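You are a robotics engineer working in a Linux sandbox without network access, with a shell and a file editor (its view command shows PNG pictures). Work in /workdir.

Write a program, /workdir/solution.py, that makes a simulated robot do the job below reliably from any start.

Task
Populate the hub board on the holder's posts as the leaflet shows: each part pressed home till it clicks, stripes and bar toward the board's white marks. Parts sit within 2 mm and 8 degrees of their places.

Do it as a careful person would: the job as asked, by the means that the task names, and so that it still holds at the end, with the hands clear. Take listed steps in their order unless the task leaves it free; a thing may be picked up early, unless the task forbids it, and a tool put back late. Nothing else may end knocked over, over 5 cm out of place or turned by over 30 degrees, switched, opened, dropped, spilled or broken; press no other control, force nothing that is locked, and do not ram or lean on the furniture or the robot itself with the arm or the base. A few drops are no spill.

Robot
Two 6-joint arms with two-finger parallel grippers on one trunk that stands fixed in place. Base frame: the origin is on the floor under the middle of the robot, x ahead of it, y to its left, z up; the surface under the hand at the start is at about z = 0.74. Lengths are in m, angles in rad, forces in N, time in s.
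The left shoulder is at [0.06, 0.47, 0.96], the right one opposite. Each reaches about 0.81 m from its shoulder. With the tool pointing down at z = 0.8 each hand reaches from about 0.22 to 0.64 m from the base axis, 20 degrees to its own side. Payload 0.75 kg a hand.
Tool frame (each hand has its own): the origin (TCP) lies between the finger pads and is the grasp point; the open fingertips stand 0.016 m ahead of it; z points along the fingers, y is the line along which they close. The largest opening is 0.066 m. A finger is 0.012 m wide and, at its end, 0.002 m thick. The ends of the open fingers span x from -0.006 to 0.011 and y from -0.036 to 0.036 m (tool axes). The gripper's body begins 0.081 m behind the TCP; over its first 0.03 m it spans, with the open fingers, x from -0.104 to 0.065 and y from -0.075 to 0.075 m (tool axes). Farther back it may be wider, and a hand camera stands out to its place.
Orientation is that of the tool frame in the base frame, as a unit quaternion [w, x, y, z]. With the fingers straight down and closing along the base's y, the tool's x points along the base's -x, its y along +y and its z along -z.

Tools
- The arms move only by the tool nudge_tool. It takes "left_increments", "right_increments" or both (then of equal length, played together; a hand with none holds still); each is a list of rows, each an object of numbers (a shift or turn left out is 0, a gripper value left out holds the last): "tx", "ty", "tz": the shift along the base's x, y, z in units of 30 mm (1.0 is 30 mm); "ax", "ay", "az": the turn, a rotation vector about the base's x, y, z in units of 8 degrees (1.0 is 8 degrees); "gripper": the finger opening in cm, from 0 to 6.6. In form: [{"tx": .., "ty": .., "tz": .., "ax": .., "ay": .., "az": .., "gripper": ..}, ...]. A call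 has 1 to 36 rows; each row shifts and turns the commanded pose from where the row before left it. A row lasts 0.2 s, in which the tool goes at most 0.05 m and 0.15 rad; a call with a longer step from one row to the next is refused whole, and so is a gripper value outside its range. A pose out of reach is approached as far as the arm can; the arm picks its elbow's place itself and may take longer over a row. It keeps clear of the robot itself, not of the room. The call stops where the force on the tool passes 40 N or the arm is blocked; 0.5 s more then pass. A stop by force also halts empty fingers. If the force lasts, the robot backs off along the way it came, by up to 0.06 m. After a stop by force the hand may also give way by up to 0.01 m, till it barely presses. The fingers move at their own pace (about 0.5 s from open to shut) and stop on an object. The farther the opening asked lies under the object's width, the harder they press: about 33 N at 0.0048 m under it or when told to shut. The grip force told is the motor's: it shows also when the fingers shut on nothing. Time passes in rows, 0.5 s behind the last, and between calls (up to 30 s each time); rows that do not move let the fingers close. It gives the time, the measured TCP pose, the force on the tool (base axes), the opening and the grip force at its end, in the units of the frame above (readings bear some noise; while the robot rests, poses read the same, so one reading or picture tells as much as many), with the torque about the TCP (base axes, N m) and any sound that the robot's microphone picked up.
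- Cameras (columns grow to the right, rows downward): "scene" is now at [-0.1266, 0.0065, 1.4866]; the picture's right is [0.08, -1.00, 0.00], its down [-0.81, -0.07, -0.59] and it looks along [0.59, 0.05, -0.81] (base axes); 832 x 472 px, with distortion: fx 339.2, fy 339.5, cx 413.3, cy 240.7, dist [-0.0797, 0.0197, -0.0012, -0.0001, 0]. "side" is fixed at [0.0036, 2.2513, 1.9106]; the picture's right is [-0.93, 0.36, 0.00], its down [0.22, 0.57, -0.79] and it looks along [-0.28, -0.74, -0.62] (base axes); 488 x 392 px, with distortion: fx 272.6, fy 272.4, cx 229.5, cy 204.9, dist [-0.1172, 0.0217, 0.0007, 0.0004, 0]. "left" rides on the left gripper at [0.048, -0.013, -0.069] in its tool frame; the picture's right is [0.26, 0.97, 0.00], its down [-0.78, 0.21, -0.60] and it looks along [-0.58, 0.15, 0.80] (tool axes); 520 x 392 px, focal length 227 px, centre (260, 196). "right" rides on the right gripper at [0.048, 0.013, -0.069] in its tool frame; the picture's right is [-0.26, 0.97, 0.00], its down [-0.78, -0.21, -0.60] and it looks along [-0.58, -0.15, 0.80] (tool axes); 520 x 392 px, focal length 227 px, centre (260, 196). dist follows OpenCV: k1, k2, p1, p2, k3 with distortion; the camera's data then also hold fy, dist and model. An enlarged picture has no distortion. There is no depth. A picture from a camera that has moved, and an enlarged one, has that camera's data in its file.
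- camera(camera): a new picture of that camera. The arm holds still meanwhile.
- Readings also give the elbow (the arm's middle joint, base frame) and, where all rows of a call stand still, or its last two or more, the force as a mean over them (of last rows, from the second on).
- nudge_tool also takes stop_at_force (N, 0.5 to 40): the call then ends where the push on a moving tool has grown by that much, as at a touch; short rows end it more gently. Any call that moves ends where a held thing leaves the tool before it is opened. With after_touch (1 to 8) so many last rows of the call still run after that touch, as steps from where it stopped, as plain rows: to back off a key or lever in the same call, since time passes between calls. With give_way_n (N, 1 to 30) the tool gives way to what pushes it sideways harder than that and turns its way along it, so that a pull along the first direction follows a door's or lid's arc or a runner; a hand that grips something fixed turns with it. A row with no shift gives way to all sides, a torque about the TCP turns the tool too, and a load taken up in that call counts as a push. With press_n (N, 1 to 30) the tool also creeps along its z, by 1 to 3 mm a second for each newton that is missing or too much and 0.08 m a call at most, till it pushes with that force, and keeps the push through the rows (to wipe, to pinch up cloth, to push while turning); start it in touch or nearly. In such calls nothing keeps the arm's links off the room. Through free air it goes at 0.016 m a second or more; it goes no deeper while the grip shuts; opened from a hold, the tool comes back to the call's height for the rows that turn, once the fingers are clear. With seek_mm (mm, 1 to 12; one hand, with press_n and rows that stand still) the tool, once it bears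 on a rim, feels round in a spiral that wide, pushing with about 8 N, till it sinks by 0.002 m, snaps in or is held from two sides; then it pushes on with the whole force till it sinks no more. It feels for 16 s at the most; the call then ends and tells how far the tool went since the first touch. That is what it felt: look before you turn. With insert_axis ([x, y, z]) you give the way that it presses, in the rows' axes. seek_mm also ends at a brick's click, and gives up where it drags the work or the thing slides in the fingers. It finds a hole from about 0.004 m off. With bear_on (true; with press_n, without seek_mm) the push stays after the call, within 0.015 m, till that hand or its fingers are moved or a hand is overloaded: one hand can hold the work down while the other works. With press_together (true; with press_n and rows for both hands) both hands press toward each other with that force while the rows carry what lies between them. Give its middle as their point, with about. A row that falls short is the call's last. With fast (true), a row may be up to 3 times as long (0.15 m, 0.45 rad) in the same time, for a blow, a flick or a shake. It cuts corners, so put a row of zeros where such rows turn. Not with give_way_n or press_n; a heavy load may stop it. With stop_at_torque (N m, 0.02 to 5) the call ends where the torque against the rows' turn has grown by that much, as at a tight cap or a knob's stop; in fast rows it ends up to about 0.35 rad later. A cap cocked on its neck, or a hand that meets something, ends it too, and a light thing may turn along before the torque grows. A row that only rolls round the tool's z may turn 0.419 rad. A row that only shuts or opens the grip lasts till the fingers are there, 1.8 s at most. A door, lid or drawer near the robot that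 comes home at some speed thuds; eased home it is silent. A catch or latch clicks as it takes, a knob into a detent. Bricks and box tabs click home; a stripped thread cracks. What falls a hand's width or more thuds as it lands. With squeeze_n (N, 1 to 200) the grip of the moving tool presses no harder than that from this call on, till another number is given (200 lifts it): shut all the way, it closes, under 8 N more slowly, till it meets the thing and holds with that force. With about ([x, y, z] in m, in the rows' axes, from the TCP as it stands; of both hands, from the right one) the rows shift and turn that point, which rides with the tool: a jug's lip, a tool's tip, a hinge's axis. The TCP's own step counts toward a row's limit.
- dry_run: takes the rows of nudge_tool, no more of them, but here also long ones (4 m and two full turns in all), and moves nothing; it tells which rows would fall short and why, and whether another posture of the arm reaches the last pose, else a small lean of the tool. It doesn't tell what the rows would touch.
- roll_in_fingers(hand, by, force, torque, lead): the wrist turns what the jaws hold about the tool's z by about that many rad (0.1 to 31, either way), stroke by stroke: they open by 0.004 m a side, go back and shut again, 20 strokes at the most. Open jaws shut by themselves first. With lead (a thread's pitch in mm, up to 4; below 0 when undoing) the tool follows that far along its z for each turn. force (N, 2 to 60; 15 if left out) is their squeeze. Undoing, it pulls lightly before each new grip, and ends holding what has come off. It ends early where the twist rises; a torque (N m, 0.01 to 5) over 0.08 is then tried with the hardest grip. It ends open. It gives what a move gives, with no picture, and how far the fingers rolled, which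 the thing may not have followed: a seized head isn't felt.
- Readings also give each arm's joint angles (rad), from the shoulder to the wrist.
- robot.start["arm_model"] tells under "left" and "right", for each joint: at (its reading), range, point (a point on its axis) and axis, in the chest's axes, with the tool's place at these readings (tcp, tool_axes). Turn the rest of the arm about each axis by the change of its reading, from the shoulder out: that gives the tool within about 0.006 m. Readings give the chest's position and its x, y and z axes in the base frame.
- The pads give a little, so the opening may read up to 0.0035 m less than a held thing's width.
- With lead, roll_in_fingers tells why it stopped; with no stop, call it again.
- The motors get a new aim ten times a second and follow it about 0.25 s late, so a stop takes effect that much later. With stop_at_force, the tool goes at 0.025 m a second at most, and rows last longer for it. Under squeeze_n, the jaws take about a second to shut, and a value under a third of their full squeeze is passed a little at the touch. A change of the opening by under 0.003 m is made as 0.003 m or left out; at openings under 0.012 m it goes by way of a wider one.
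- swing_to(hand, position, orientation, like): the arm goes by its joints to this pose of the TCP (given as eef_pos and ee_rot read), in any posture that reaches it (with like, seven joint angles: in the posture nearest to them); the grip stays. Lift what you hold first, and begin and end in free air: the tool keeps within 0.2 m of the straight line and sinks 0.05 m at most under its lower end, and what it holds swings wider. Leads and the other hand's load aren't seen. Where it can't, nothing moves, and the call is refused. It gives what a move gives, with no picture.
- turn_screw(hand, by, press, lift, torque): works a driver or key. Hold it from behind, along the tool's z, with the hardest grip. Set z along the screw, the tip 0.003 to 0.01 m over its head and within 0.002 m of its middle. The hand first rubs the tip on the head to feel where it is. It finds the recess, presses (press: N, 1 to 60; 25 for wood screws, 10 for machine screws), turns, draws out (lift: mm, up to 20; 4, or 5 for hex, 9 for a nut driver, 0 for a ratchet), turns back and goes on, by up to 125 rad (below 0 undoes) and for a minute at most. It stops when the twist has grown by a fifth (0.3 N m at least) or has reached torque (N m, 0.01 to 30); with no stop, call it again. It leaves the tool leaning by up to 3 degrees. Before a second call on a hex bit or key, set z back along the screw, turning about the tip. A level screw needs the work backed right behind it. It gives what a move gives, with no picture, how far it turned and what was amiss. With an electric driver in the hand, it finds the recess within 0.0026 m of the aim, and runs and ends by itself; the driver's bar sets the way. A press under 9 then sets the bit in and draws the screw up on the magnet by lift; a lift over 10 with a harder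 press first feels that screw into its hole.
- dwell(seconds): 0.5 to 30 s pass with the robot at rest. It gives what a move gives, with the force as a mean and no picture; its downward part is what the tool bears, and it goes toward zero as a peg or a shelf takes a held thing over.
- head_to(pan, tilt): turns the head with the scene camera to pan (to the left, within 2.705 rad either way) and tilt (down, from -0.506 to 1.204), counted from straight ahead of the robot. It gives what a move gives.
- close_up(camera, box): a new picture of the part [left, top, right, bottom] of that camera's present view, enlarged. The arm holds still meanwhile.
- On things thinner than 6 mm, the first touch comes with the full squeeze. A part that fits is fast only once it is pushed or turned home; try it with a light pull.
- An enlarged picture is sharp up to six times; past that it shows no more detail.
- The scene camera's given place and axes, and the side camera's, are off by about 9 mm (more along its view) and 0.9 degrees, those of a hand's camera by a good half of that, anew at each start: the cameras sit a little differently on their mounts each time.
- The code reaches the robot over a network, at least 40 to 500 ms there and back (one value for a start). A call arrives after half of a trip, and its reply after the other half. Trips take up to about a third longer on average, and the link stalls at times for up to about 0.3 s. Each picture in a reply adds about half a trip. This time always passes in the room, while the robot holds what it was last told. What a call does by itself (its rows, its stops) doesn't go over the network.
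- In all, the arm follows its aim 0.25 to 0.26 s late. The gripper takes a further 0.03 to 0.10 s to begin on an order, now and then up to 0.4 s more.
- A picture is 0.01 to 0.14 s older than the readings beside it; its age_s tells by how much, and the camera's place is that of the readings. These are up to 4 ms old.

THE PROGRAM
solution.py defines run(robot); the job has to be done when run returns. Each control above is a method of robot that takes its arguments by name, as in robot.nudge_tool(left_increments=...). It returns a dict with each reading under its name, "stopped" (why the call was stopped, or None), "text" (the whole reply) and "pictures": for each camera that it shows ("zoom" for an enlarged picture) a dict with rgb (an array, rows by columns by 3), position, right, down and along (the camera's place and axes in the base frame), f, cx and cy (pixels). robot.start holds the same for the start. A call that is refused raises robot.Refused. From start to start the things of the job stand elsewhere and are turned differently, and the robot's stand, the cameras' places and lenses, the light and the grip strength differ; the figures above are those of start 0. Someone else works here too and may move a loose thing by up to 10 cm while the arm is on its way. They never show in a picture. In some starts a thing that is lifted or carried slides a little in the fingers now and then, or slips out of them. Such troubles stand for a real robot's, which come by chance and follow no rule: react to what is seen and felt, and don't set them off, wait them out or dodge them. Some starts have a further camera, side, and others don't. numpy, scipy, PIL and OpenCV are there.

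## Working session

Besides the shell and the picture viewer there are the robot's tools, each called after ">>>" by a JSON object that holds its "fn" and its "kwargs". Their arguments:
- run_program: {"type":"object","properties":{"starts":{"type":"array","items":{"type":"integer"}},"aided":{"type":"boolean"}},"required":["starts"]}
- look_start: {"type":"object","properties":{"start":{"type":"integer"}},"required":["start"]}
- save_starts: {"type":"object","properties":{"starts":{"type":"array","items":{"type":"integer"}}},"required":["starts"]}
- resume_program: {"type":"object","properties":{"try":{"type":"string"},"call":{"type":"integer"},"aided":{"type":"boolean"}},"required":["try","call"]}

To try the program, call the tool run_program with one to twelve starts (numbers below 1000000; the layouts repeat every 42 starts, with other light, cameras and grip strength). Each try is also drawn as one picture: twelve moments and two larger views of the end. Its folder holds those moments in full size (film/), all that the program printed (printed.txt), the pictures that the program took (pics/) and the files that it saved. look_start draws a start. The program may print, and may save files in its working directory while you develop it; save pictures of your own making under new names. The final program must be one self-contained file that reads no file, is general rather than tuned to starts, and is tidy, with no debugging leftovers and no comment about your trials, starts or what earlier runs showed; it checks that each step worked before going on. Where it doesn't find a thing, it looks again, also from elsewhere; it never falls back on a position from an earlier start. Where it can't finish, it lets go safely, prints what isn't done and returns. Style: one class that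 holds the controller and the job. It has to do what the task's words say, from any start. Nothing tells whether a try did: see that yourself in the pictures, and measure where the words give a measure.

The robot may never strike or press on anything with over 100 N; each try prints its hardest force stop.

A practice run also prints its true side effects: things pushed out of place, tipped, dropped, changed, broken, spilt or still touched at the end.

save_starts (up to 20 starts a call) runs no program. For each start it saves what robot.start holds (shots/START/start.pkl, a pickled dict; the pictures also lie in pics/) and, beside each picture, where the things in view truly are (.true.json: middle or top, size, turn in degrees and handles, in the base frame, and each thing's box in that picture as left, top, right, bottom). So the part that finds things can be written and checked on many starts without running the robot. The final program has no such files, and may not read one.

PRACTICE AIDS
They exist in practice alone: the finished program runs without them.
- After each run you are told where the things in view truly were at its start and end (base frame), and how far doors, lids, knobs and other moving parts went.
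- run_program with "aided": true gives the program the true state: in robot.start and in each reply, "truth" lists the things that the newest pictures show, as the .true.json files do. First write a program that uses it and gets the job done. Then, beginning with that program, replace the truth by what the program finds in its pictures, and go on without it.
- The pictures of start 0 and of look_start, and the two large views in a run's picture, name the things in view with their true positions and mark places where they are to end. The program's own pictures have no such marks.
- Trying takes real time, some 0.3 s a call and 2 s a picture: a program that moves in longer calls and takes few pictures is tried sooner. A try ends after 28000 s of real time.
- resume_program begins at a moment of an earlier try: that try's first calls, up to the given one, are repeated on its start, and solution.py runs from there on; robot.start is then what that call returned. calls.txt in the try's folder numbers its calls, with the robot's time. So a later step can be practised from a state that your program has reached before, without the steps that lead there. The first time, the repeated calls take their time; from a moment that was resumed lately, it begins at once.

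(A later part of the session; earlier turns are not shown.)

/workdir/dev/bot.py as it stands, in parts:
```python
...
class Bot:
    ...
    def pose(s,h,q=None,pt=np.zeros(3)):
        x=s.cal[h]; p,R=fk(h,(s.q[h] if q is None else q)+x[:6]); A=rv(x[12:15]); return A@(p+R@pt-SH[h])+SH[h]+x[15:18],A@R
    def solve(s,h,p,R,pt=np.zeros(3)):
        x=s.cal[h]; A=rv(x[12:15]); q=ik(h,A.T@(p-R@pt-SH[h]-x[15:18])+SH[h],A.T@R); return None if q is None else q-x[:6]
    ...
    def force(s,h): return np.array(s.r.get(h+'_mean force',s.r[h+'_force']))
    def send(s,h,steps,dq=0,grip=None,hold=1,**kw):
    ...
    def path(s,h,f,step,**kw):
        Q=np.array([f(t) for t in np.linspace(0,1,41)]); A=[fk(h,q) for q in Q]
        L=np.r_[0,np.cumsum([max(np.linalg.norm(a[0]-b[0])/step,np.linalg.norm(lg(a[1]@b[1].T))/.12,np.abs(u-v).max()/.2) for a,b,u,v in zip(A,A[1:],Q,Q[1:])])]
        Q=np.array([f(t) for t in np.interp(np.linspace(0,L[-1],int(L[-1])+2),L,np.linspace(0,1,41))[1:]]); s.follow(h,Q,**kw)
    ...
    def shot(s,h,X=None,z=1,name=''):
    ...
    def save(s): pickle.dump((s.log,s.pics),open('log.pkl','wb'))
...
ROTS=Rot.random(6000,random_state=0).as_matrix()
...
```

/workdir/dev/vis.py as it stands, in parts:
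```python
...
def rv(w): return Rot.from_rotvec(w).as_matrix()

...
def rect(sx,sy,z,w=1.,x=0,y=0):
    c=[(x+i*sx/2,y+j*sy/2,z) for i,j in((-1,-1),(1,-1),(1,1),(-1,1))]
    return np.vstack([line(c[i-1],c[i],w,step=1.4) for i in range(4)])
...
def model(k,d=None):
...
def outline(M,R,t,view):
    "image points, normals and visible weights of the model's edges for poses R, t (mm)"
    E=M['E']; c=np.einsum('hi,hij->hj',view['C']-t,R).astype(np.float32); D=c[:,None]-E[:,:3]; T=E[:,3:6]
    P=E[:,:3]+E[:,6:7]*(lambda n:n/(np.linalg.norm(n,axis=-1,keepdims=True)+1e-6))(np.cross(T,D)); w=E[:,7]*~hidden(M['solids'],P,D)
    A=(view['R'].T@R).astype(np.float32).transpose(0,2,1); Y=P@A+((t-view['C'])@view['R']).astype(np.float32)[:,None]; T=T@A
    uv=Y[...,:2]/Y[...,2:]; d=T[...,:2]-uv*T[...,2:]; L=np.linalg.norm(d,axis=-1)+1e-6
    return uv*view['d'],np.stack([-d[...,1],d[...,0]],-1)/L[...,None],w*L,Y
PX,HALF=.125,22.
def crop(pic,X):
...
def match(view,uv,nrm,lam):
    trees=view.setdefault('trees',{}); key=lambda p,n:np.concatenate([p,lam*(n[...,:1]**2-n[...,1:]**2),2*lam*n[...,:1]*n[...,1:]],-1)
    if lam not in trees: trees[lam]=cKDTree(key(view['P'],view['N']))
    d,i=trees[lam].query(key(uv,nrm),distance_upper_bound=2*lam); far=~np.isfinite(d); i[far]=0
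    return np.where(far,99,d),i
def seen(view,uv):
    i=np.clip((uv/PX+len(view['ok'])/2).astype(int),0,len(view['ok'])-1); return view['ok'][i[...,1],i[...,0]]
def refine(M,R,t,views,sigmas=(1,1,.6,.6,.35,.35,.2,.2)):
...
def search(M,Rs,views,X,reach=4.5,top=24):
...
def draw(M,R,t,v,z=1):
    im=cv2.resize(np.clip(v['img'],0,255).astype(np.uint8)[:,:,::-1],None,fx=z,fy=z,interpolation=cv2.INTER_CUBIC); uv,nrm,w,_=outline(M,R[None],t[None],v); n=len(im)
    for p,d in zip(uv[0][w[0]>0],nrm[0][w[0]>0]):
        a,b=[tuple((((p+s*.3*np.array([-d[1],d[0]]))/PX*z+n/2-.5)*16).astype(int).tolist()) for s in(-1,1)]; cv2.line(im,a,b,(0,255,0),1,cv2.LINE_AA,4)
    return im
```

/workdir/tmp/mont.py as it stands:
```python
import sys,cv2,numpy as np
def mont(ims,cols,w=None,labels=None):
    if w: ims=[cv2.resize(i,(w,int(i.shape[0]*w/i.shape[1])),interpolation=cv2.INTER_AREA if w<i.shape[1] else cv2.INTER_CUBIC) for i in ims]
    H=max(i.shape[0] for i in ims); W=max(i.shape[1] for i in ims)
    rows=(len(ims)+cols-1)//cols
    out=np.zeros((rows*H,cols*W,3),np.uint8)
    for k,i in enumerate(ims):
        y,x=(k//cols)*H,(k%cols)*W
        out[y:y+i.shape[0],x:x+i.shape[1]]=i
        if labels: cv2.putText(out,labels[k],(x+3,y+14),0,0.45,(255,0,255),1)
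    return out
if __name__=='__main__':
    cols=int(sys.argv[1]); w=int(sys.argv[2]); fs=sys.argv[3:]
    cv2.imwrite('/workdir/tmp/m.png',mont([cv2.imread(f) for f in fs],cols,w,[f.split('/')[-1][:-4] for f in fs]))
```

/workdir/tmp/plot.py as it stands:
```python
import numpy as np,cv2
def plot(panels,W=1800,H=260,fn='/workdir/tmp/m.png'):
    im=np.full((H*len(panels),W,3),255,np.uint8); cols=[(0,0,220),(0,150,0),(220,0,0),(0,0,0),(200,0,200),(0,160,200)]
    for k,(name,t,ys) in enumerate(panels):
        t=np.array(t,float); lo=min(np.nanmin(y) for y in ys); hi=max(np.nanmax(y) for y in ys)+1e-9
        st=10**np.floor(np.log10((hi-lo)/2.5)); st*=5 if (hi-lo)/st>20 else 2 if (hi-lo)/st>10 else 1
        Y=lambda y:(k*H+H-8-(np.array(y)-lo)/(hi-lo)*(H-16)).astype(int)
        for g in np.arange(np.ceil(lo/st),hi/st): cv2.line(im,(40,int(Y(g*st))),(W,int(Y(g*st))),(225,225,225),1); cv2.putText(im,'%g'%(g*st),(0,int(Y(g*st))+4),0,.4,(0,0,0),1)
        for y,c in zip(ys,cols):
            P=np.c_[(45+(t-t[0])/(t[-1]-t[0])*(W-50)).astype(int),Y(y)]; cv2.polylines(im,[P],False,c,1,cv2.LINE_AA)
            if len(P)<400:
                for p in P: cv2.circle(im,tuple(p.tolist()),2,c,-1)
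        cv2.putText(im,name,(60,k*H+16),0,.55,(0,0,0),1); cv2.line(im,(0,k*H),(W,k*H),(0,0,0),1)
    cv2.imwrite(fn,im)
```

```bash
cd /workdir; cat >> dev/vis.py <<'EOF'
PINS={'fuse':[(-2.54,0),(2.54,0)],'scap':[(-1.75,0),(1.75,0)],'lcap':[(-2.5,0),(2.5,0)],'xtal':[(-2.44,0),(2.44,0)],'coil':[(-3.75,0),(3.75,0)],
 'usb':[(-6.5,0),(6.5,0),(-3.5,2),(-1,2),(1,2),(3.5,2)],'host':[(-5.4,0),(5.4,0),(-1.25,1.2),(1.25,1.2),(-1.25,3.4),(1.25,3.4)],'jack':[(-3.2,0),(3.2,0),(0,3.2)]}
SEATS=[('xtal',0,16)]+[(k,u,v) for k,v in(('fuse',-23),('scap',-4),('usb',-42)) for u in(-42,-14,14,42)]+[('lcap',-30,17),('coil',30,17),('host',-37,41),('jack',37,41)]
PRINT=dict(fuse=(9.9,5.8),xtal=(12.6,5.9),usb=(15.4,7.3),host=(13.4,12.3),jack=(11.5,11.4),scap=(5.7,),lcap=(7.95,),coil=(6.75,))
def circle(r,x,y,w=1.,n=8):
    a=(np.arange(n)+.5)*2*np.pi/n; c,s=np.cos(a),np.sin(a); return np.c_[x+r*c,y+r*s,0*a,-s,c,0*a,0*a,np.full(n,w*2*np.pi*r/n)]
def board_model():
    E=[]
    for k,u,v in SEATS:
        for i,(a,b) in enumerate(PINS[k]):
            hole,pad=(.65,1.25) if k not in('usb','host','jack') else (.9,1.55) if i<2 or k=='jack' else (.5,1.05)
            E+=[circle(hole,u+a,v+b,2),circle(pad,u+a,v+b,1 if hole>.5 else .3)]
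        P=PRINT[k]
        for g in(-.2,.2): E+=[rect(P[0]+2*g,P[1]+2*g,0,.4,u,v) if len(P)==2 else circle(P[0]+g,u,v,.4,24)]
    return dict(E=np.vstack(E).astype(np.float32),solids=[],mid=np.zeros(3))
BOARD=board_model()
def register(v,R,t,reach=3.):
    "turn the view so that the board's print lies where its picture shows it"
    uv,nrm,w,_=(a[0] for a in outline(BOARD,R[None],t[None],v)); k=(np.abs(uv).max(1)<HALF)&(seen(v,uv)>0); uv,nrm,w=uv[k],nrm[k],w[k]
    g=np.arange(-reach,reach+.01,.2); G=np.stack(np.meshgrid(g,g),-1).reshape(-1,1,2); d,i=match(v,uv+G,np.broadcast_to(nrm,(len(G),)+nrm.shape),.4)
    S=(np.exp(-.5*(d/.2)**2)*v['s'][i])@w; x=np.r_[G[S.argmax(),0],0,0]
    B=np.stack([np.tile([1,0],(len(uv),1)),np.tile([0,1],(len(uv),1)),uv@[[0,1],[-1,0]],uv],-1); J=np.einsum('ni,nij->nj',nrm,B)
    for sg in(.2,.15,.12,.12):
        p=uv+B@x; d,i=match(v,p,nrm,.4); g=np.exp(-.5*(d/sg)**2)*v['s'][i]*w
        x+=np.linalg.solve((J.T*g)@J+np.diag([.1,.1,300,300]),J.T@(g*((v['P'][i]-p)*nrm).sum(1))-np.r_[0,0,300*x[2:]])
    X=v['C']+v['d']*v['R'][:,2]; v['R']=v['R']@rv([0,0,-x[2]]); v['C']=X-v['d']/(1+x[3])*v['R'][:,2]-v['R'][:,:2]@x[:2]; v.pop('reach',None)
    return x,g.sum(),g.sum()/w.sum()
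EOF
cat > tmp/r1.py <<'EOF'
import sys; sys.path.insert(0,'dev'); sys.path.insert(0,'tmp')
from bot import *
from mont import mont
import time
tb,Rb,ti,Ri,seat,slack=pickle.load(open('tmp/state.pkl','rb'))
L,P=pickle.load(open('runs/021_start0/log.pkl','rb'))
print(seat,[(p['name'],p['h']) for p in P[-5:]])
ims=[]
for p in P[-3:]+pickle.load(open('runs/022_start0/log.pkl','rb'))[1][:3]:
    v=crop(p,seat+[0,0,3]); t0=time.time(); r=register(v,Rb,tb); print(p['h'],r,time.time()-t0)
    ims.append(draw(BOARD,Rb,tb,v,2))
cv2.imwrite('tmp/m.png',mont(ims,3,600))
EOF
python tmp/r1.py
```

```text
[446.84   9.23 768.29] [('pre', 'left'), ('gripped', 'left'), ('held', 'left'), ('hover', 'left'), ('side', 'right')]
left (array([-3., -3.,  0.,  0.]), np.float64(0.0), np.float64(nan)) 0.0022339820861816406
left (array([ 0.16,  0.32, -0.  , -0.01]), np.float64(74.37705799431649), np.float64(0.2147807339628997)) 0.39962291717529297
right (array([-0.22,  0.43,  0.  , -0.  ]), np.float64(152.6942405325292), np.float64(0.3838930962308939)) 0.5105741024017334
left (array([ 0.3 ,  0.3 , -0.  , -0.01]), np.float64(69.27466753310205), np.float64(0.19972240301924002)) 0.21828484535217285
right (array([-0.12,  0.37,  0.  , -0.  ]), np.float64(153.71397596727672), np.float64(0.387702180635081)) 0.33324551582336426
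left (array([-0.79,  0.3 , -0.  , -0.02]), np.float64(50.61821316184979), np.float64(0.14681041498900277)) 0.2227177619934082/workdir/dev/vis.py:164: RuntimeWarning: invalid value encountered in scalar divide
  return x,g.sum(),g.sum()/w.sum()
```

View /workdir/tmp/m.png

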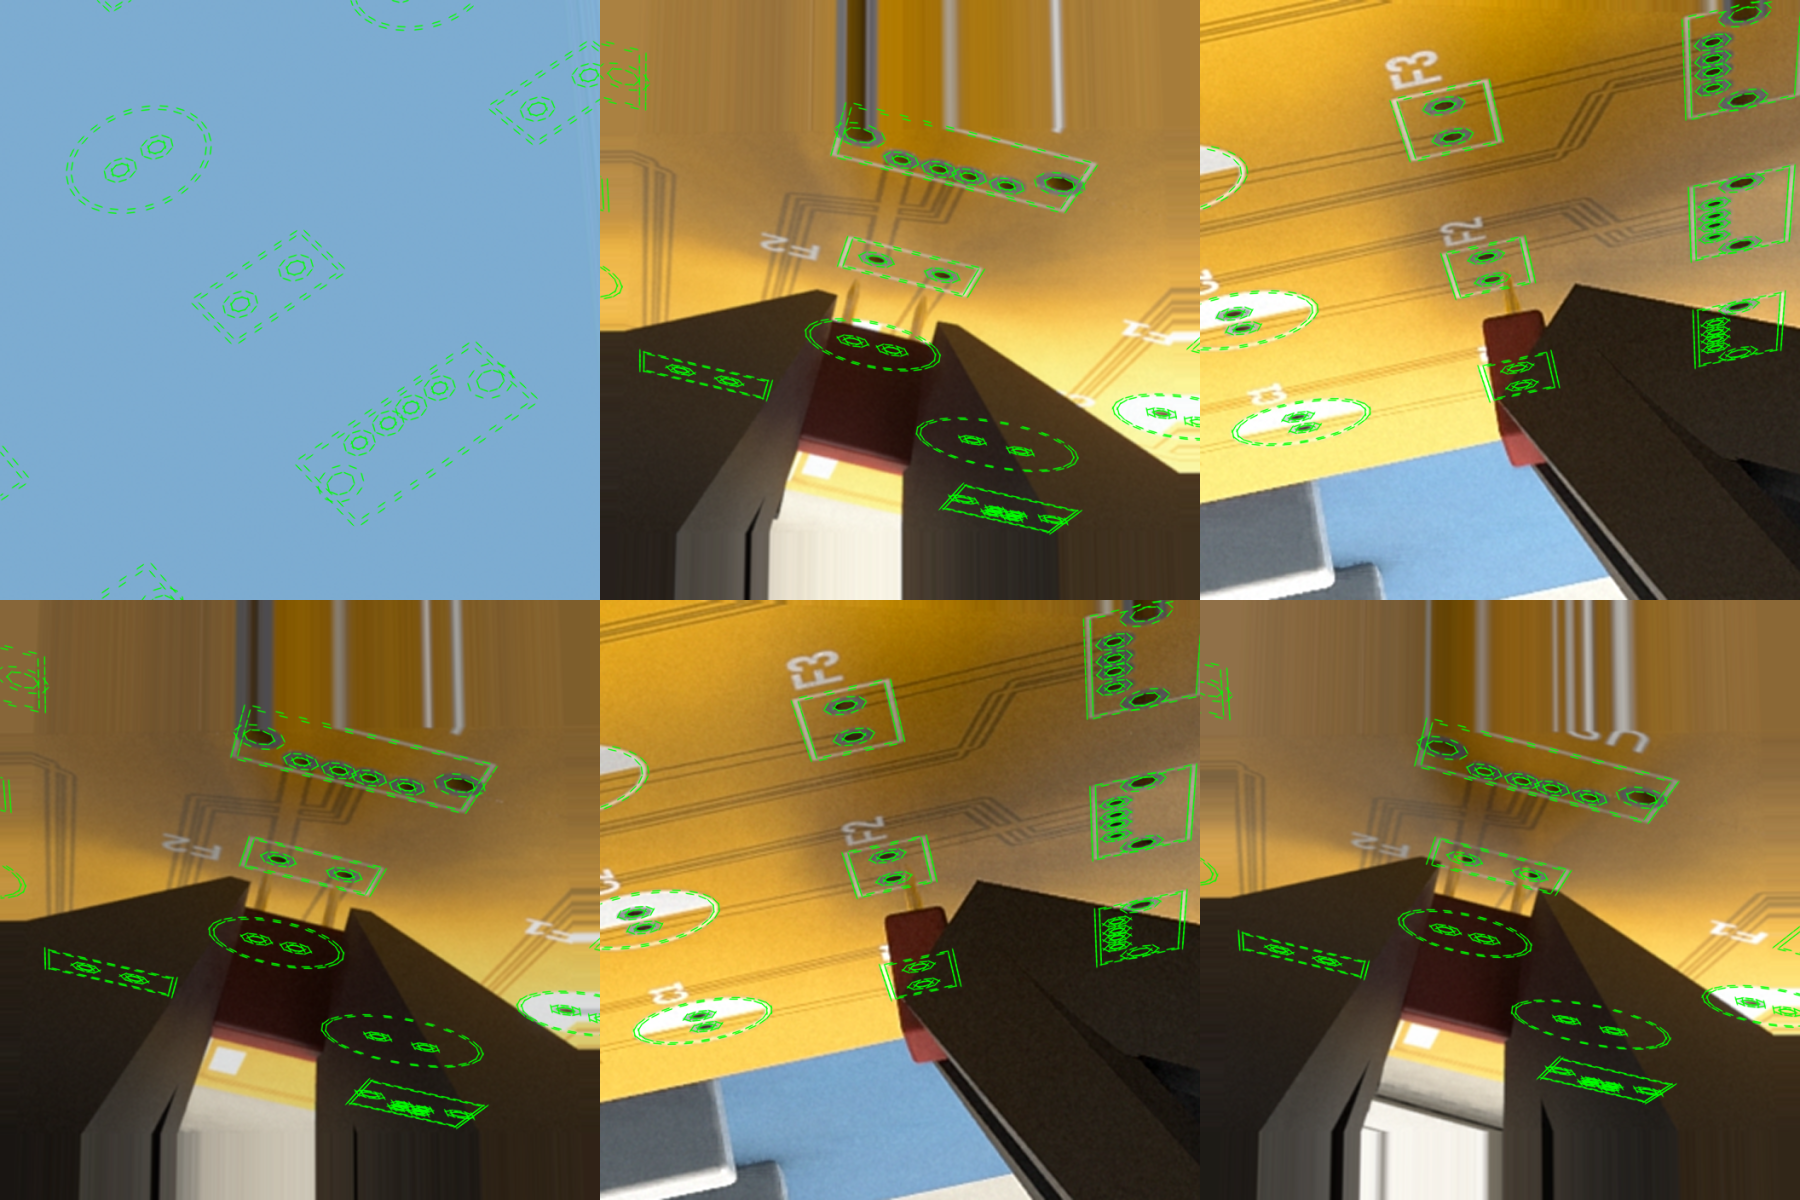

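```bash
cd /workdir; cat >> dev/bot.py <<'EOF'
def measure(c,h,o,k,tb,Rb,ti,Ri,name=''):
    p,R=c.pose(h); X=p+R@ti; M=model(k); V=[]; S=[]
    for a in(h,o):
        pic=c.shot(a,X+[0,0,1],5,name); v=crop(pic,X+[0,0,1]); S.append(register(v,Rb,tb,2)[0][:2]); V.append(v)
    p,R=c.pose(h); R1,t1,hit,tot=refine(M,(R@Ri)[None],(p+R@ti)[None],V,(.6,.35,.35,.2,.2,.15))
    c.ims=getattr(c,'ims',[])+[draw(M,R1[0],t1[0],v,1) for v in V]
    return t1[0],R1[0],hit[0]/tot[0]
EOF
cat > solution.py <<'EOF'
import sys; sys.path.insert(0,'/workdir/dev'); sys.path.insert(0,'/workdir/tmp')
from bot import *
from mont import mont
def run(robot):
    robot.start=robot.nudge_tool(left_increments=[{}])
    c=Bot(robot); h='left'; o='right'
    tb,Rb,ti,Ri,seat,slack=pickle.load(open('/workdir/tmp/state.pkl','rb'))
    try:
        def look(n):
            nonlocal ti,Ri
            t,R1,sc=measure(c,h,o,'fuse',tb,Rb,ti,Ri,n); p,R=c.pose(h); d=t-p-R@ti; ti,Ri=R.T@(t-p),R.T@R1
            print('   look',t-4.4*R1[:,2]-seat,'d',d,'tilt',R1[:,2],'x',R1[:,0],'%.2f'%sc)
        look('a')
        tip=lambda:c.pose(h,pt=ti-4.4*Ri[:,2])[0]-seat
        x=tip(); u=np.zeros(3); cmd=x.copy(); bias=np.zeros(2); t0=c.r['t']
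        for i in range(36):
            x=tip(); e=-x[:2]; bias+=np.clip(.2*e,-.25,.25)
            want=np.r_[x[:2]+bias+np.clip(3*e,-1.8,1.8),min(x[2],0)-min(5,2+i*.5)]
            c.send(h,[np.r_[want-cmd,0,0,0]],hold=0); cmd=want
            print(i,'%.0f'%(c.r['t']-t0),tip(),'u',cmd-tip(),c.force(h))
            if i%6==5: look(str(i))
            if tip()[2]<-2: break
        look('end')
    finally:
        c.save(); cv2.imwrite('/workdir/tmp/m.png',mont(c.ims,6,300))
EOF
```

```text
(no output)
```

>>> {"fn": "resume_program", "kwargs": {"try": "021_start0", "call": 127}}

```text
start 0: the program ran to its end; ended at 227 s after 53 calls; force stops 0; side effects: hb fuse1 is still touched; picture: runs/029_start0/film.png
truly, at the start (base frame, m): large hub board middle [0.516, 0.145, 0.769], turned -90.0 degrees; upright usb socket middle [0.322, 0.211, 0.753], turned -118.0 degrees; small capacitor middle [0.329, -0.122, 0.754], turned 101.0 degrees; square usb socket middle [0.297, 0.115, 0.755], turned -147.0 degrees; box fuse middle [0.344, 0.031, 0.752], turned -138.0 degrees; small capacitor middle [0.536, -0.104, 0.754], turned -45.0 degrees; large capacitor middle [0.326, -0.052, 0.756], turned 38.0 degrees; upright usb socket middle [0.32, -0.006, 0.753], turned 173.0 degrees; tall crystal middle [0.322, -0.084, 0.752], turned -12.0 degrees; small capacitor middle [0.308, 0.068, 0.754], turned 59.0 degrees; upright usb socket middle [0.477, -0.134, 0.753], turned -34.0 degrees; power jack middle [0.358, 0.077, 0.755], turned 143.0 degrees; chip module middle [0.259, -0.167, 0.746], turned 103.0 degrees; small capacitor middle [0.52, -0.248, 0.744], turned -148.0 degrees; box fuse middle [0.441, 0.141, 0.752], turned -164.0 degrees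; choke coil middle [0.549, -0.161, 0.756], turned 37.0 degrees
truly, at the end (base frame, m): large hub board middle [0.47, -0.005, 0.772], turned -90.0 degrees; upright usb socket middle [0.322, 0.211, 0.753], turned -118.0 degrees; square usb socket middle [0.297, 0.115, 0.755], turned -147.0 degrees; box fuse middle [0.446, 0.009, 0.776], turned 91.0 degrees; small capacitor middle [0.536, -0.104, 0.754], turned -45.0 degrees; large capacitor middle [0.326, -0.052, 0.756], turned 38.0 degrees; upright usb socket middle [0.32, -0.006, 0.753], turned 173.0 degrees; small capacitor middle [0.308, 0.068, 0.754], turned 59.0 degrees; power jack middle [0.359, 0.077, 0.755], turned 147.0 degrees; chip module middle [0.259, -0.167, 0.746], turned 103.0 degrees; box fuse middle [0.441, 0.141, 0.752], turned -164.0 degrees; choke coil middle [0.549, -0.161, 0.756], turned 37.0 degrees; upright usb socket middle [0.286, -0.234, 0.747], turned -9.0 degrees; hub kit board middle [0.441, -0.005, 0.752], turned -90.0 degrees; board holder middle [0.471, -0.005, 0.761], turned -90.0 degrees; hub board leaflet middle [0.777, -0.075, 0.873], turned -104.0 degrees
  0.02] tilt [-0.02 -0.01  1.  ] x [0.   1.   0.01] 0.19
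6 9 [0.5  0.32 0.49] u [-2.49 -1.59 -5.49] [-4.6  8.4  6.6]
7 10 [0.65 0.15 0.51] u [-2.74 -1.21 -5.51] [-1.5  2.6  4.8]
8 11 [0.72 0.12 0.53] u [-3.08 -0.86 -5.53] [0.  0.1 5.8]
9 12 [0.81 0.27 0.46] u [-3.24 -0.97 -5.46] [-0.4  1.5  6.4]
10 13 [0.84 0.28 0.46] u [-3.35 -1.34 -5.46] [-1.5  0.8  5.1]
11 14 [0.83 0.27 0.46] u [-3.48 -1.4  -5.46] [-0.2  1.8  4.2]
   look [1.11 0.17 0.26] d [ 0.15  0.13 -0.24] tilt [ 0.02 -0.    1.  ] x [-0.04  1.    0.  ] 0.18
12 16 [0.8  0.31 0.25] u [-3.4  -1.25 -5.25] [-0.4  1.   5.2]
13 17 [0.93 0.23 0.24] u [-3.99 -1.52 -5.24] [-2.8  6.1  5.8]
14 18 [0.93 0.23 0.24] u [-4.05 -1.41 -5.24] [-3.   6.4  6.2]
15 19 [0.92 0.15 0.25] u [-4.23 -1.38 -5.25] [-1.7  6.4  5.7]
16 20 [0.86 0.14 0.24] u [-4.36 -1.24 -5.24] [-2.5  6.6  5.6]
17 21 [0.88 0.13 0.2 ] u [-4.61 -1.24 -5.2 ] [-2.3  5.6  6.9]
   look [1.17 0.21 0.09] d [ 0.18  0.3  -0.15] tilt [ 0.05 -0.01  1.  ] x [-0.06  1.    0.01] 0.17
18 23 [0.86 0.35 0.06] u [-4.52 -1.64 -5.06] [-0.7  5.9  6. ]
19 24 [0.88 0.35 0.08] u [-5.01 -1.97 -5.08] [-0.8  5.3  5.3]
20 25 [0.88 0.35 0.08] u [-5.17 -2.04 -5.08] [0.1 4.3 5.1]
21 26 [0.87 0.26 0.09] u [-5.34 -2.03 -5.09] [0.2 4.1 4.4]
22 27 [0.88 0.31 0.08] u [-5.54 -1.96 -5.08] [0.6 2.4 5. ]
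23 28 [0.94 0.32 0.09] u [-5.76 -2.13 -5.09] [1.  1.8 5. ]
   look [ 0.99  0.08 -0.12] d [ 0.28 -0.06 -0.24] tilt [0.11 0.   0.99] x [-0.04  1.    0.  ] 0.16
24 30 [ 0.88  0.13 -0.13] u [-5.79 -1.49 -4.99] [1.1 1.7 3.7]
25 31 [ 0.88  0.13 -0.13] u [-6.07 -1.62 -5.  ] [0.9 1.7 4.7]
26 32 [ 0.88  0.13 -0.13] u [-6.25 -1.64 -5.  ] [1.1 2.1 4.5]
27 33 [ 0.79  0.15 -0.15] u [-6.34 -1.69 -4.98] [1.  0.8 5.4]
28 34 [ 0.79  0.15 -0.15] u [-6.58 -1.76 -5.  ] [1.4 1.4 4.7]
29 35 [ 0.79  0.15 -0.15] u [-6.74 -1.79 -5.  ] [1.  1.3 5.1]
   look [ 0.23 -0.01 -0.32] d [-0.14 -0.01 -0.33] tilt [0.23 0.01 0.97] x [-0.04  1.    0.  ] 0.23
30 37 [ 0.05  0.07 -0.4 ] u [-5.51 -1.39 -4.92] [ 3.5 -4.7  3.6]
31 38 [ 0.05  0.17 -0.38] u [-5.15 -1.67 -5.02] [ 3.5 -5.1  3.8]
32 39 [ 0.05  0.2  -0.38] u [-5.15 -1.92 -5.  ] [ 4.4 -4.8  2.8]
33 40 [-0.03  0.19 -0.39] u [-5.09 -2.02 -4.99] [1.1 1.8 5.2]
34 41 [-0.03  0.19 -0.39] u [-4.92 -2.03 -5.  ] [0.4 1.3 4.7]
35 42 [-0.07  0.28 -0.36] u [-4.87 -2.15 -5.03] [0.9  1.58 4.51]
   look [ 0.1   0.03 -0.29] d [0.05 0.1  0.18] tilt [0.23 0.   0.97] x [-0.07  1.    0.01] 0.23
   look [ 0.08  0.   -0.27] d [ 0.07 -0.    0.03] tilt [0.23 0.01 0.97] x [-0.07  1.    0.01] 0.24
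```

```bash
cd /workdir; head -9 runs/029_start0/printed.txt; cat > tmp/z.py <<'EOF'
import sys; sys.path.insert(0,'dev'); sys.path.insert(0,'tmp')
from bot import *
from mont import mont
import glob
d=sorted(glob.glob('runs/*'))[-1] if sys.argv[1]=='-' else sys.argv[1]
L,P=pickle.load(open(d+'/log.pkl','rb'))
I=eval(sys.argv[2]); ims=[]
for i in I:
    v=crop(P[i],P[i]['X']); im=np.clip(v['img'],0,255).astype(np.uint8)[::-1,::-1,::-1]; n=int(sys.argv[3]) if len(sys.argv)>3 else 80
    ims.append(im[176-n:176+n,176-n:176+n].copy())
cv2.imwrite('tmp/m.png',mont(ims,4,400,[P[i]['name'] for i in I]))
EOF
python tmp/z.py - "[0,2,6,14,1,3,7,15]"
```

```text
   look [ 0.95 -0.76  1.95] d [ 0.03  0.17 -0.37] tilt [-0.04  0.02  1.  ] x [ 0.01  1.   -0.02] 0.12
0 2 [0.58 0.5  0.53] u [-1.63  0.69 -2.53] [ 2.7 -8.   1.1]
1 3 [0.61 0.45 0.51] u [-2.09 -1.39 -3.01] [-1.1  6.8  3.3]
2 4 [0.58 0.41 0.54] u [-2.2  -1.34 -3.54] [-3.8  7.6  4.9]
3 5 [0.7  0.38 0.54] u [-2.4  -1.32 -4.04] [-2.4  6.4  5. ]
4 6 [0.69 0.3  0.55] u [-2.47 -1.26 -4.55] [-2.6  5.6  5. ]
5 7 [0.68 0.22 0.56] u [-2.61 -1.07 -5.06] [-2.9  7.7  5.3]
   look [0.79 0.46 0.56] d [-0.07  0.1   0.02] tilt [-0.02 -0.01  1.  ] x [0.   1.   0.01] 0.19
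6 9 [0.5  0.32 0.49] u [-2.49 -1.59 -5.49] [-4.6  8.4  6.6]
```

View /workdir/tmp/m.png

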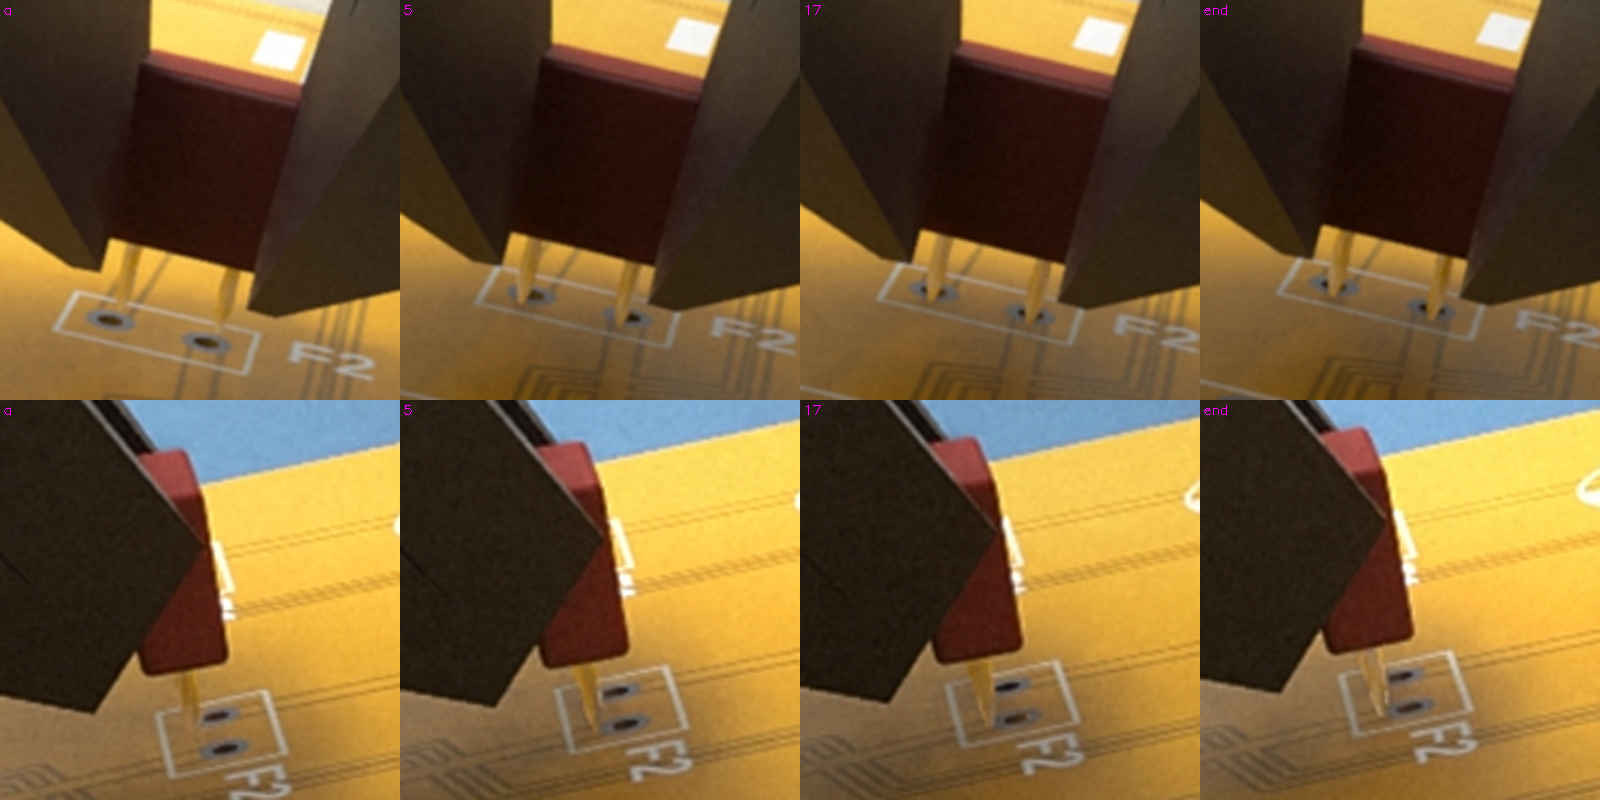

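```bash
cd /workdir; cat >> dev/vis.py <<'EOF'
def fingers(p,R,gap):
    "half-spaces n.X <= c of the two fingers"
    out=[]
    for g in(-1,1):
        N=np.array([(0,0,1),(-1,0,.364),(1,0,.3),(0,-g,-.093),(0,g,.42)]); P=np.array([(0,0,16),(-2,0,16),(8.3,0,16),(0,g*gap/2,16),(0,g*(gap/2+1.5),16)])
        out.append((N@R.T,((P@R.T+p)*(N@R.T)).sum(1)))
    return out
def blocked(v,Y):
    "whether points Y (view axes) lie behind one of the view's convex blockers"
    out=np.zeros(Y.shape[:-1],bool)
    for N,c in v.get('blockers',()):
        a=Y@(N@v['R']).T.astype(np.float32); b=(c-N@v['C']).astype(np.float32); t=b/np.where(np.abs(a)<1e-6,1e-6,a)
        out|=np.minimum(np.where(a>0,t,9).min(-1),1-.8/v['d'])>np.maximum(np.where(a<0,t,0).max(-1),0)
    return out
EOF
sed -i 's/,w\*L,Y$/,w*L*~blocked(view,Y),Y/' dev/vis.py
cat > tmp/r2.py <<'EOF'
import sys; sys.path.insert(0,'dev'); sys.path.insert(0,'tmp')
from bot import *
from mont import mont
import time
tb,Rb,ti,Ri,seat,slack=pickle.load(open('tmp/state.pkl','rb'))
L,P=pickle.load(open('runs/029_start0/log.pkl','rb')); M=model('fuse'); ims=[]
for i in(0,2,14):
    p,R=P[i]['tool']; V=[crop(a,a['X']) for a in P[i:i+2]]
    for v in V: print(register(v,Rb,tb,2)[0]); v['blockers']=fingers(p,R,P[i]['gap'])
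    Rs=np.array([rv(R[:,1]*a)@R@Ri for a in np.arange(-.4,.41,.08)]); t0=time.time()
    R1,t1,hit,tot=refine(M,*search(M,Rs,V,p+R@(ti+Ri@M['mid']),3,4),V); j=np.argmax(hit-.25*tot); print(time.time()-t0,hit/tot,t1[j]-4.4*R1[j][:,2]-seat,R1[j][:,2],R.T@(t1[j]-p))
    for v in V:
        im=draw(M,R1[j],t1[j],v,3)
        for a in v['P']: cv2.circle(im,tuple(((a/PX+176)*3).astype(int).tolist()),0,(255,0,255))
        ims.append(im[228:828,228:828][::-1,::-1].copy())
cv2.imwrite('tmp/m.png',mont(ims,3,600))
EOF
python tmp/r2.py
```

```text
[-0.05  0.4  -0.   -0.01]
[-0.21  0.31  0.   -0.  ]
0.0770561695098877 [0.59 0.42] [-0.67 -0.48  1.03] [-0.   -0.05  1.  ] [ 4.76 -0.16 19.33]
[ 0.18  0.36 -0.   -0.01]
[-0.31  0.29  0.   -0.  ]
0.05480504035949707 [0.58 0.31] [-1.43  0.34 -0.13] [ 0.05 -0.05  1.  ] [ 4.97 -0.36 18.75]
[-0.24  0.03 -0.   -0.01]
[-0.34  0.26  0.   -0.  ]
0.05608844757080078 [0.52 0.47] [-0.97 -0.94 -0.22] [0.   0.02 1.  ] [ 4.58 -0.48 18.99]
```

View /workdir/tmp/m.png

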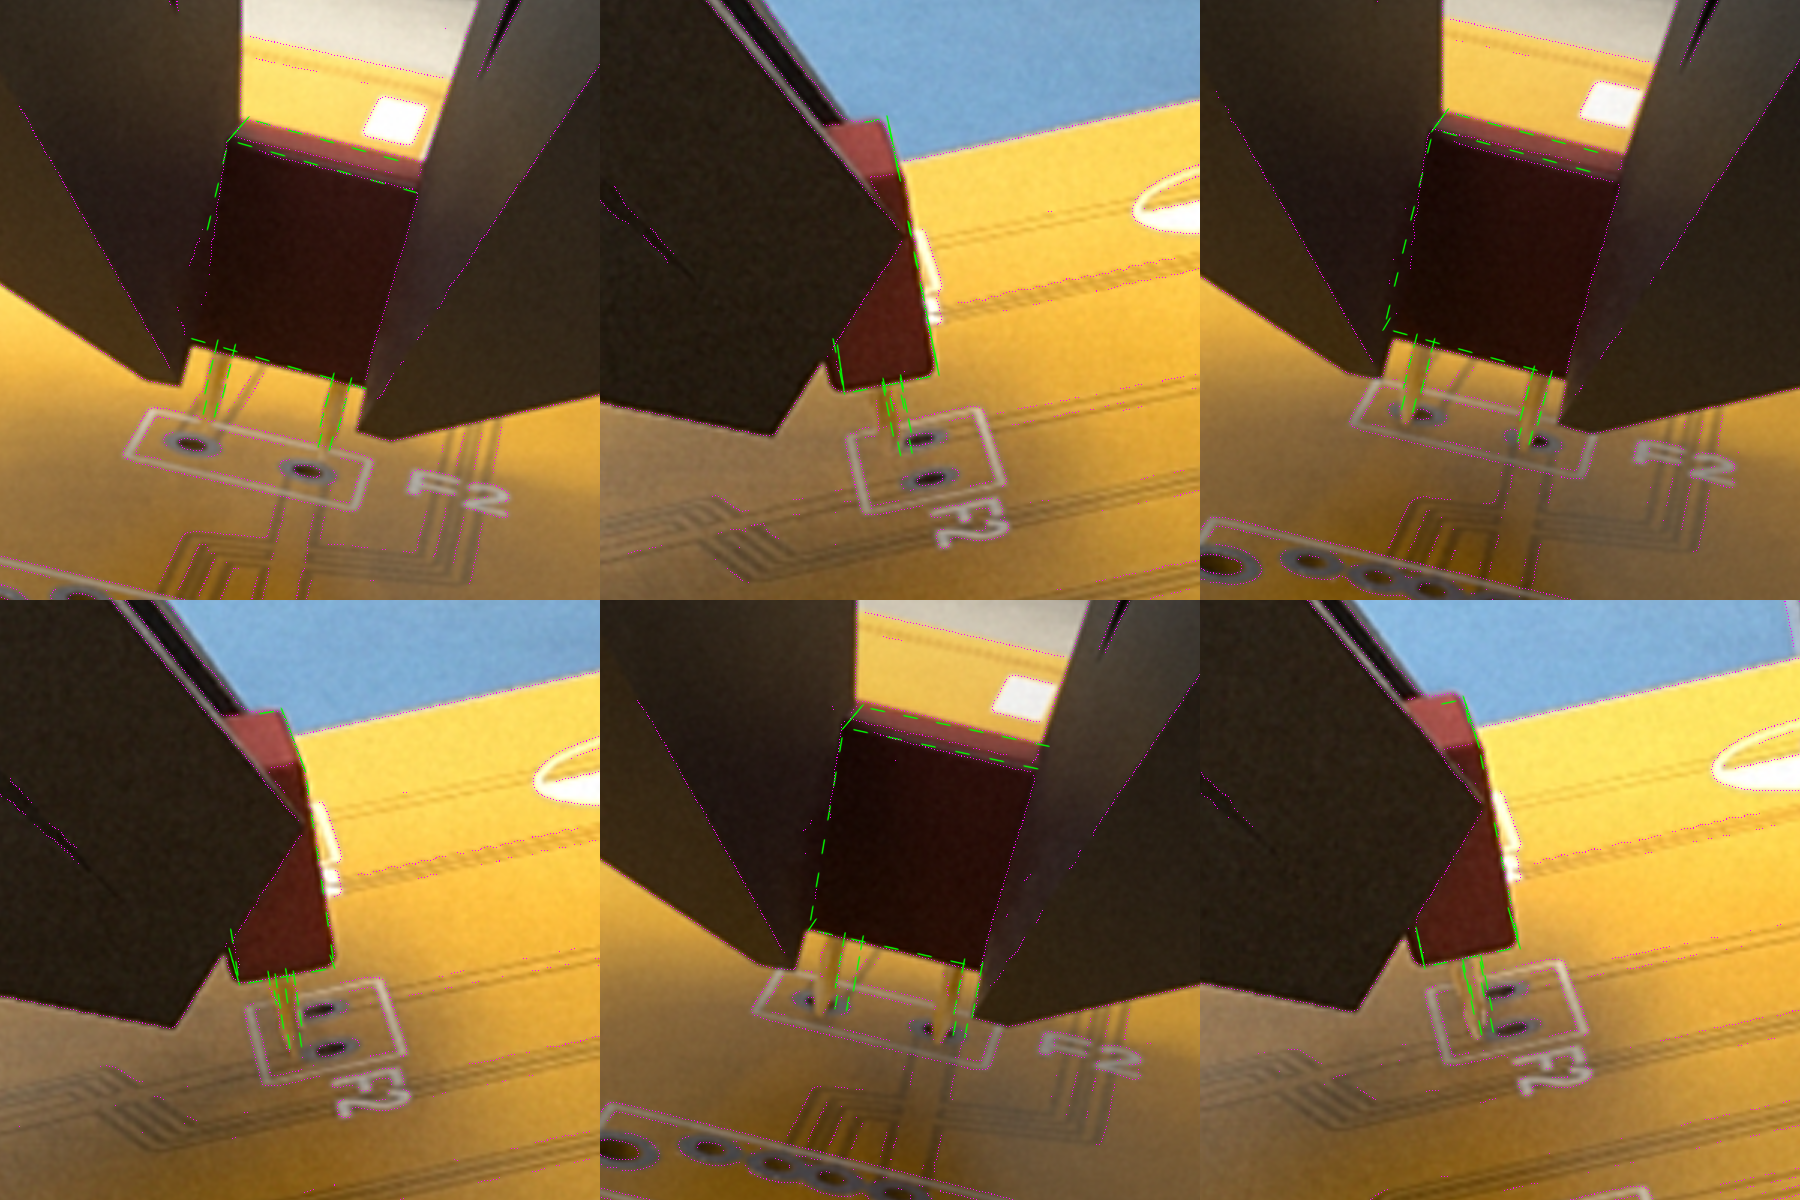

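```bash
cd /workdir; cat tmp/g9.py | head -40; python - <<'EOF'
import pickle
L=pickle.load(open('runs/017_start0/log.pkl','rb'))
P=L[1] if isinstance(L,tuple) else L
print(len(P),P[0].keys()); print([(i,p['name']) for i,p in enumerate(P)][::4]); print(P[8]['truth'][:2] if P[8].get('truth') else None)
EOF
```

```text
import sys,glob; sys.path.insert(0,'dev'); sys.path.insert(0,'tmp')
from bot import *
from plot import plot
L,P=pickle.load(open(sorted(glob.glob('runs/*'))[-1]+'/log.pkl','rb')); h='left'; L=L[1:]
Q=np.array([l['q'] for l in L]); D=np.cumsum([l['steps'].sum(0)[:3] for l in L],0); n=np.arange(len(L)); F=np.array([l['F'] for l in L]); T=np.array([l['T'] for l in L])
dQ=(Q-Q[0])*1e3; X=np.array([fk(h,q)[0] for q in Q]); print(np.round(np.diff([l['t'] for l in L]),1)[::6])
plot([('xyz, cmd y',n,list((X-X[0]).T)+[D[:,1]]),('q123',n,list(dQ[:,:3].T)),('q456',n,list(dQ[:,3:].T)),('F',n,list(F.T)),('T',n,list(T.T))],H=270)
72 dict_keys(['position', 'right', 'down', 'along', 'f', 'cx', 'cy', 'age_s', 'rgb', 'nom', 'tool', 'q', 'h', 'name', 'gap', 'truth', 'X'])
[(0, 'usb'), (4, 'usb'), (8, 'host'), (12, 'fuse'), (16, 'jack'), (20, 'scap'), (24, 'scap'), (28, 'fuse'), (32, 'lcap'), (36, 'usb'), (40, 'xtal'), (44, 'xtal'), (48, 'scap'), (52, 'chip'), (56, 'coil'), (60, 'usb'), (64, 'usb'), (68, 'usb')]
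[{'name': 'large hub board', 'centre': [0.47, -0.005, 0.772], 'size': [0.12, 0.11, 0.01], 'yaw': -90.0, 'tilt': 0, 'foot_top_z': [0.767, 0.777]}, {'name': 'upright usb socket', 'centre': [0.322, 0.211, 0.753], 'size': [0.014, 0.006, 0.019], 'yaw': -118.0, 'tilt': 90, 'foot_top_z': [0.75, 0.756]}]
```

```bash
cd /workdir; cat > tmp/r3.py <<'EOF'
import sys; sys.path.insert(0,'dev'); sys.path.insert(0,'tmp')
from bot import *
from mont import mont
L,P=pickle.load(open('runs/017_start0/log.pkl','rb'))
G={}
for p in P:
    p['position']=p['position']*1e3; p['X']=p['X']*1e3; G.setdefault((p['name'],)+tuple(np.round(p['X'])),[]).append(p)
out=[]; ims=[]
for key,pics in G.items():
    k=key[0]; V=[crop(p,p['X']) for p in pics]; M=model(k); R,t,hit,tot=refine(M,*search(M,ROTS,V,pics[0]['X']),V); i=np.argmax(hit-.25*tot)
    print(key[0],len(pics),'%.2f'%(hit[i]/tot[i]),t[i]); out.append((k,pics,R[i],t[i]))
pickle.dump(out,open('tmp/fits.pkl','wb'))
seen_=set()
for k,pics,R,t in out:
    if k in seen_: continue
    seen_.add(k)
    for p in pics[:4:3]+pics[1:2]:
        v=crop(p,t+R@model(k)['mid']); n=125 if k in('lcap','chip') else 100
        ims.append(np.clip(v['img'],0,255).astype(np.uint8)[176-n:176+n,176-n:176+n,::-1].copy())
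cv2.imwrite('tmp/m.png',mont(ims,6,320))
EOF
python tmp/r3.py
```

```text
usb 5 0.54 [326.52 208.42 752.06]
host 5 0.49 [299.76 109.89 755.08]
fuse 5 0.61 [344.65  29.38 751.49]
jack 5 0.56 [353.87  80.37 754.56]
scap 5 0.48 [310.91  66.27 753.26]
fuse 5 0.64 [441.   138.69 751.41]
lcap 5 0.55 [330.15 -59.9  756.  ]
usb 5 0.61 [318.84 -12.74 752.71]
xtal 5 0.59 [322.81 -80.76 752.15]
scap 5 0.11 [ 329.81 -118.23  749.89]
chip 5 0.52 [ 258.24 -168.1   744.69]
coil 5 0.50 [ 551.52 -166.36  755.12]
usb 5 0.51 [ 280.21 -234.62  745.9 ]
usb 5 0.46 [ 479.86 -130.47  752.5 ]
scap 2 0.70 [ 533.27 -108.03  754.38]
```

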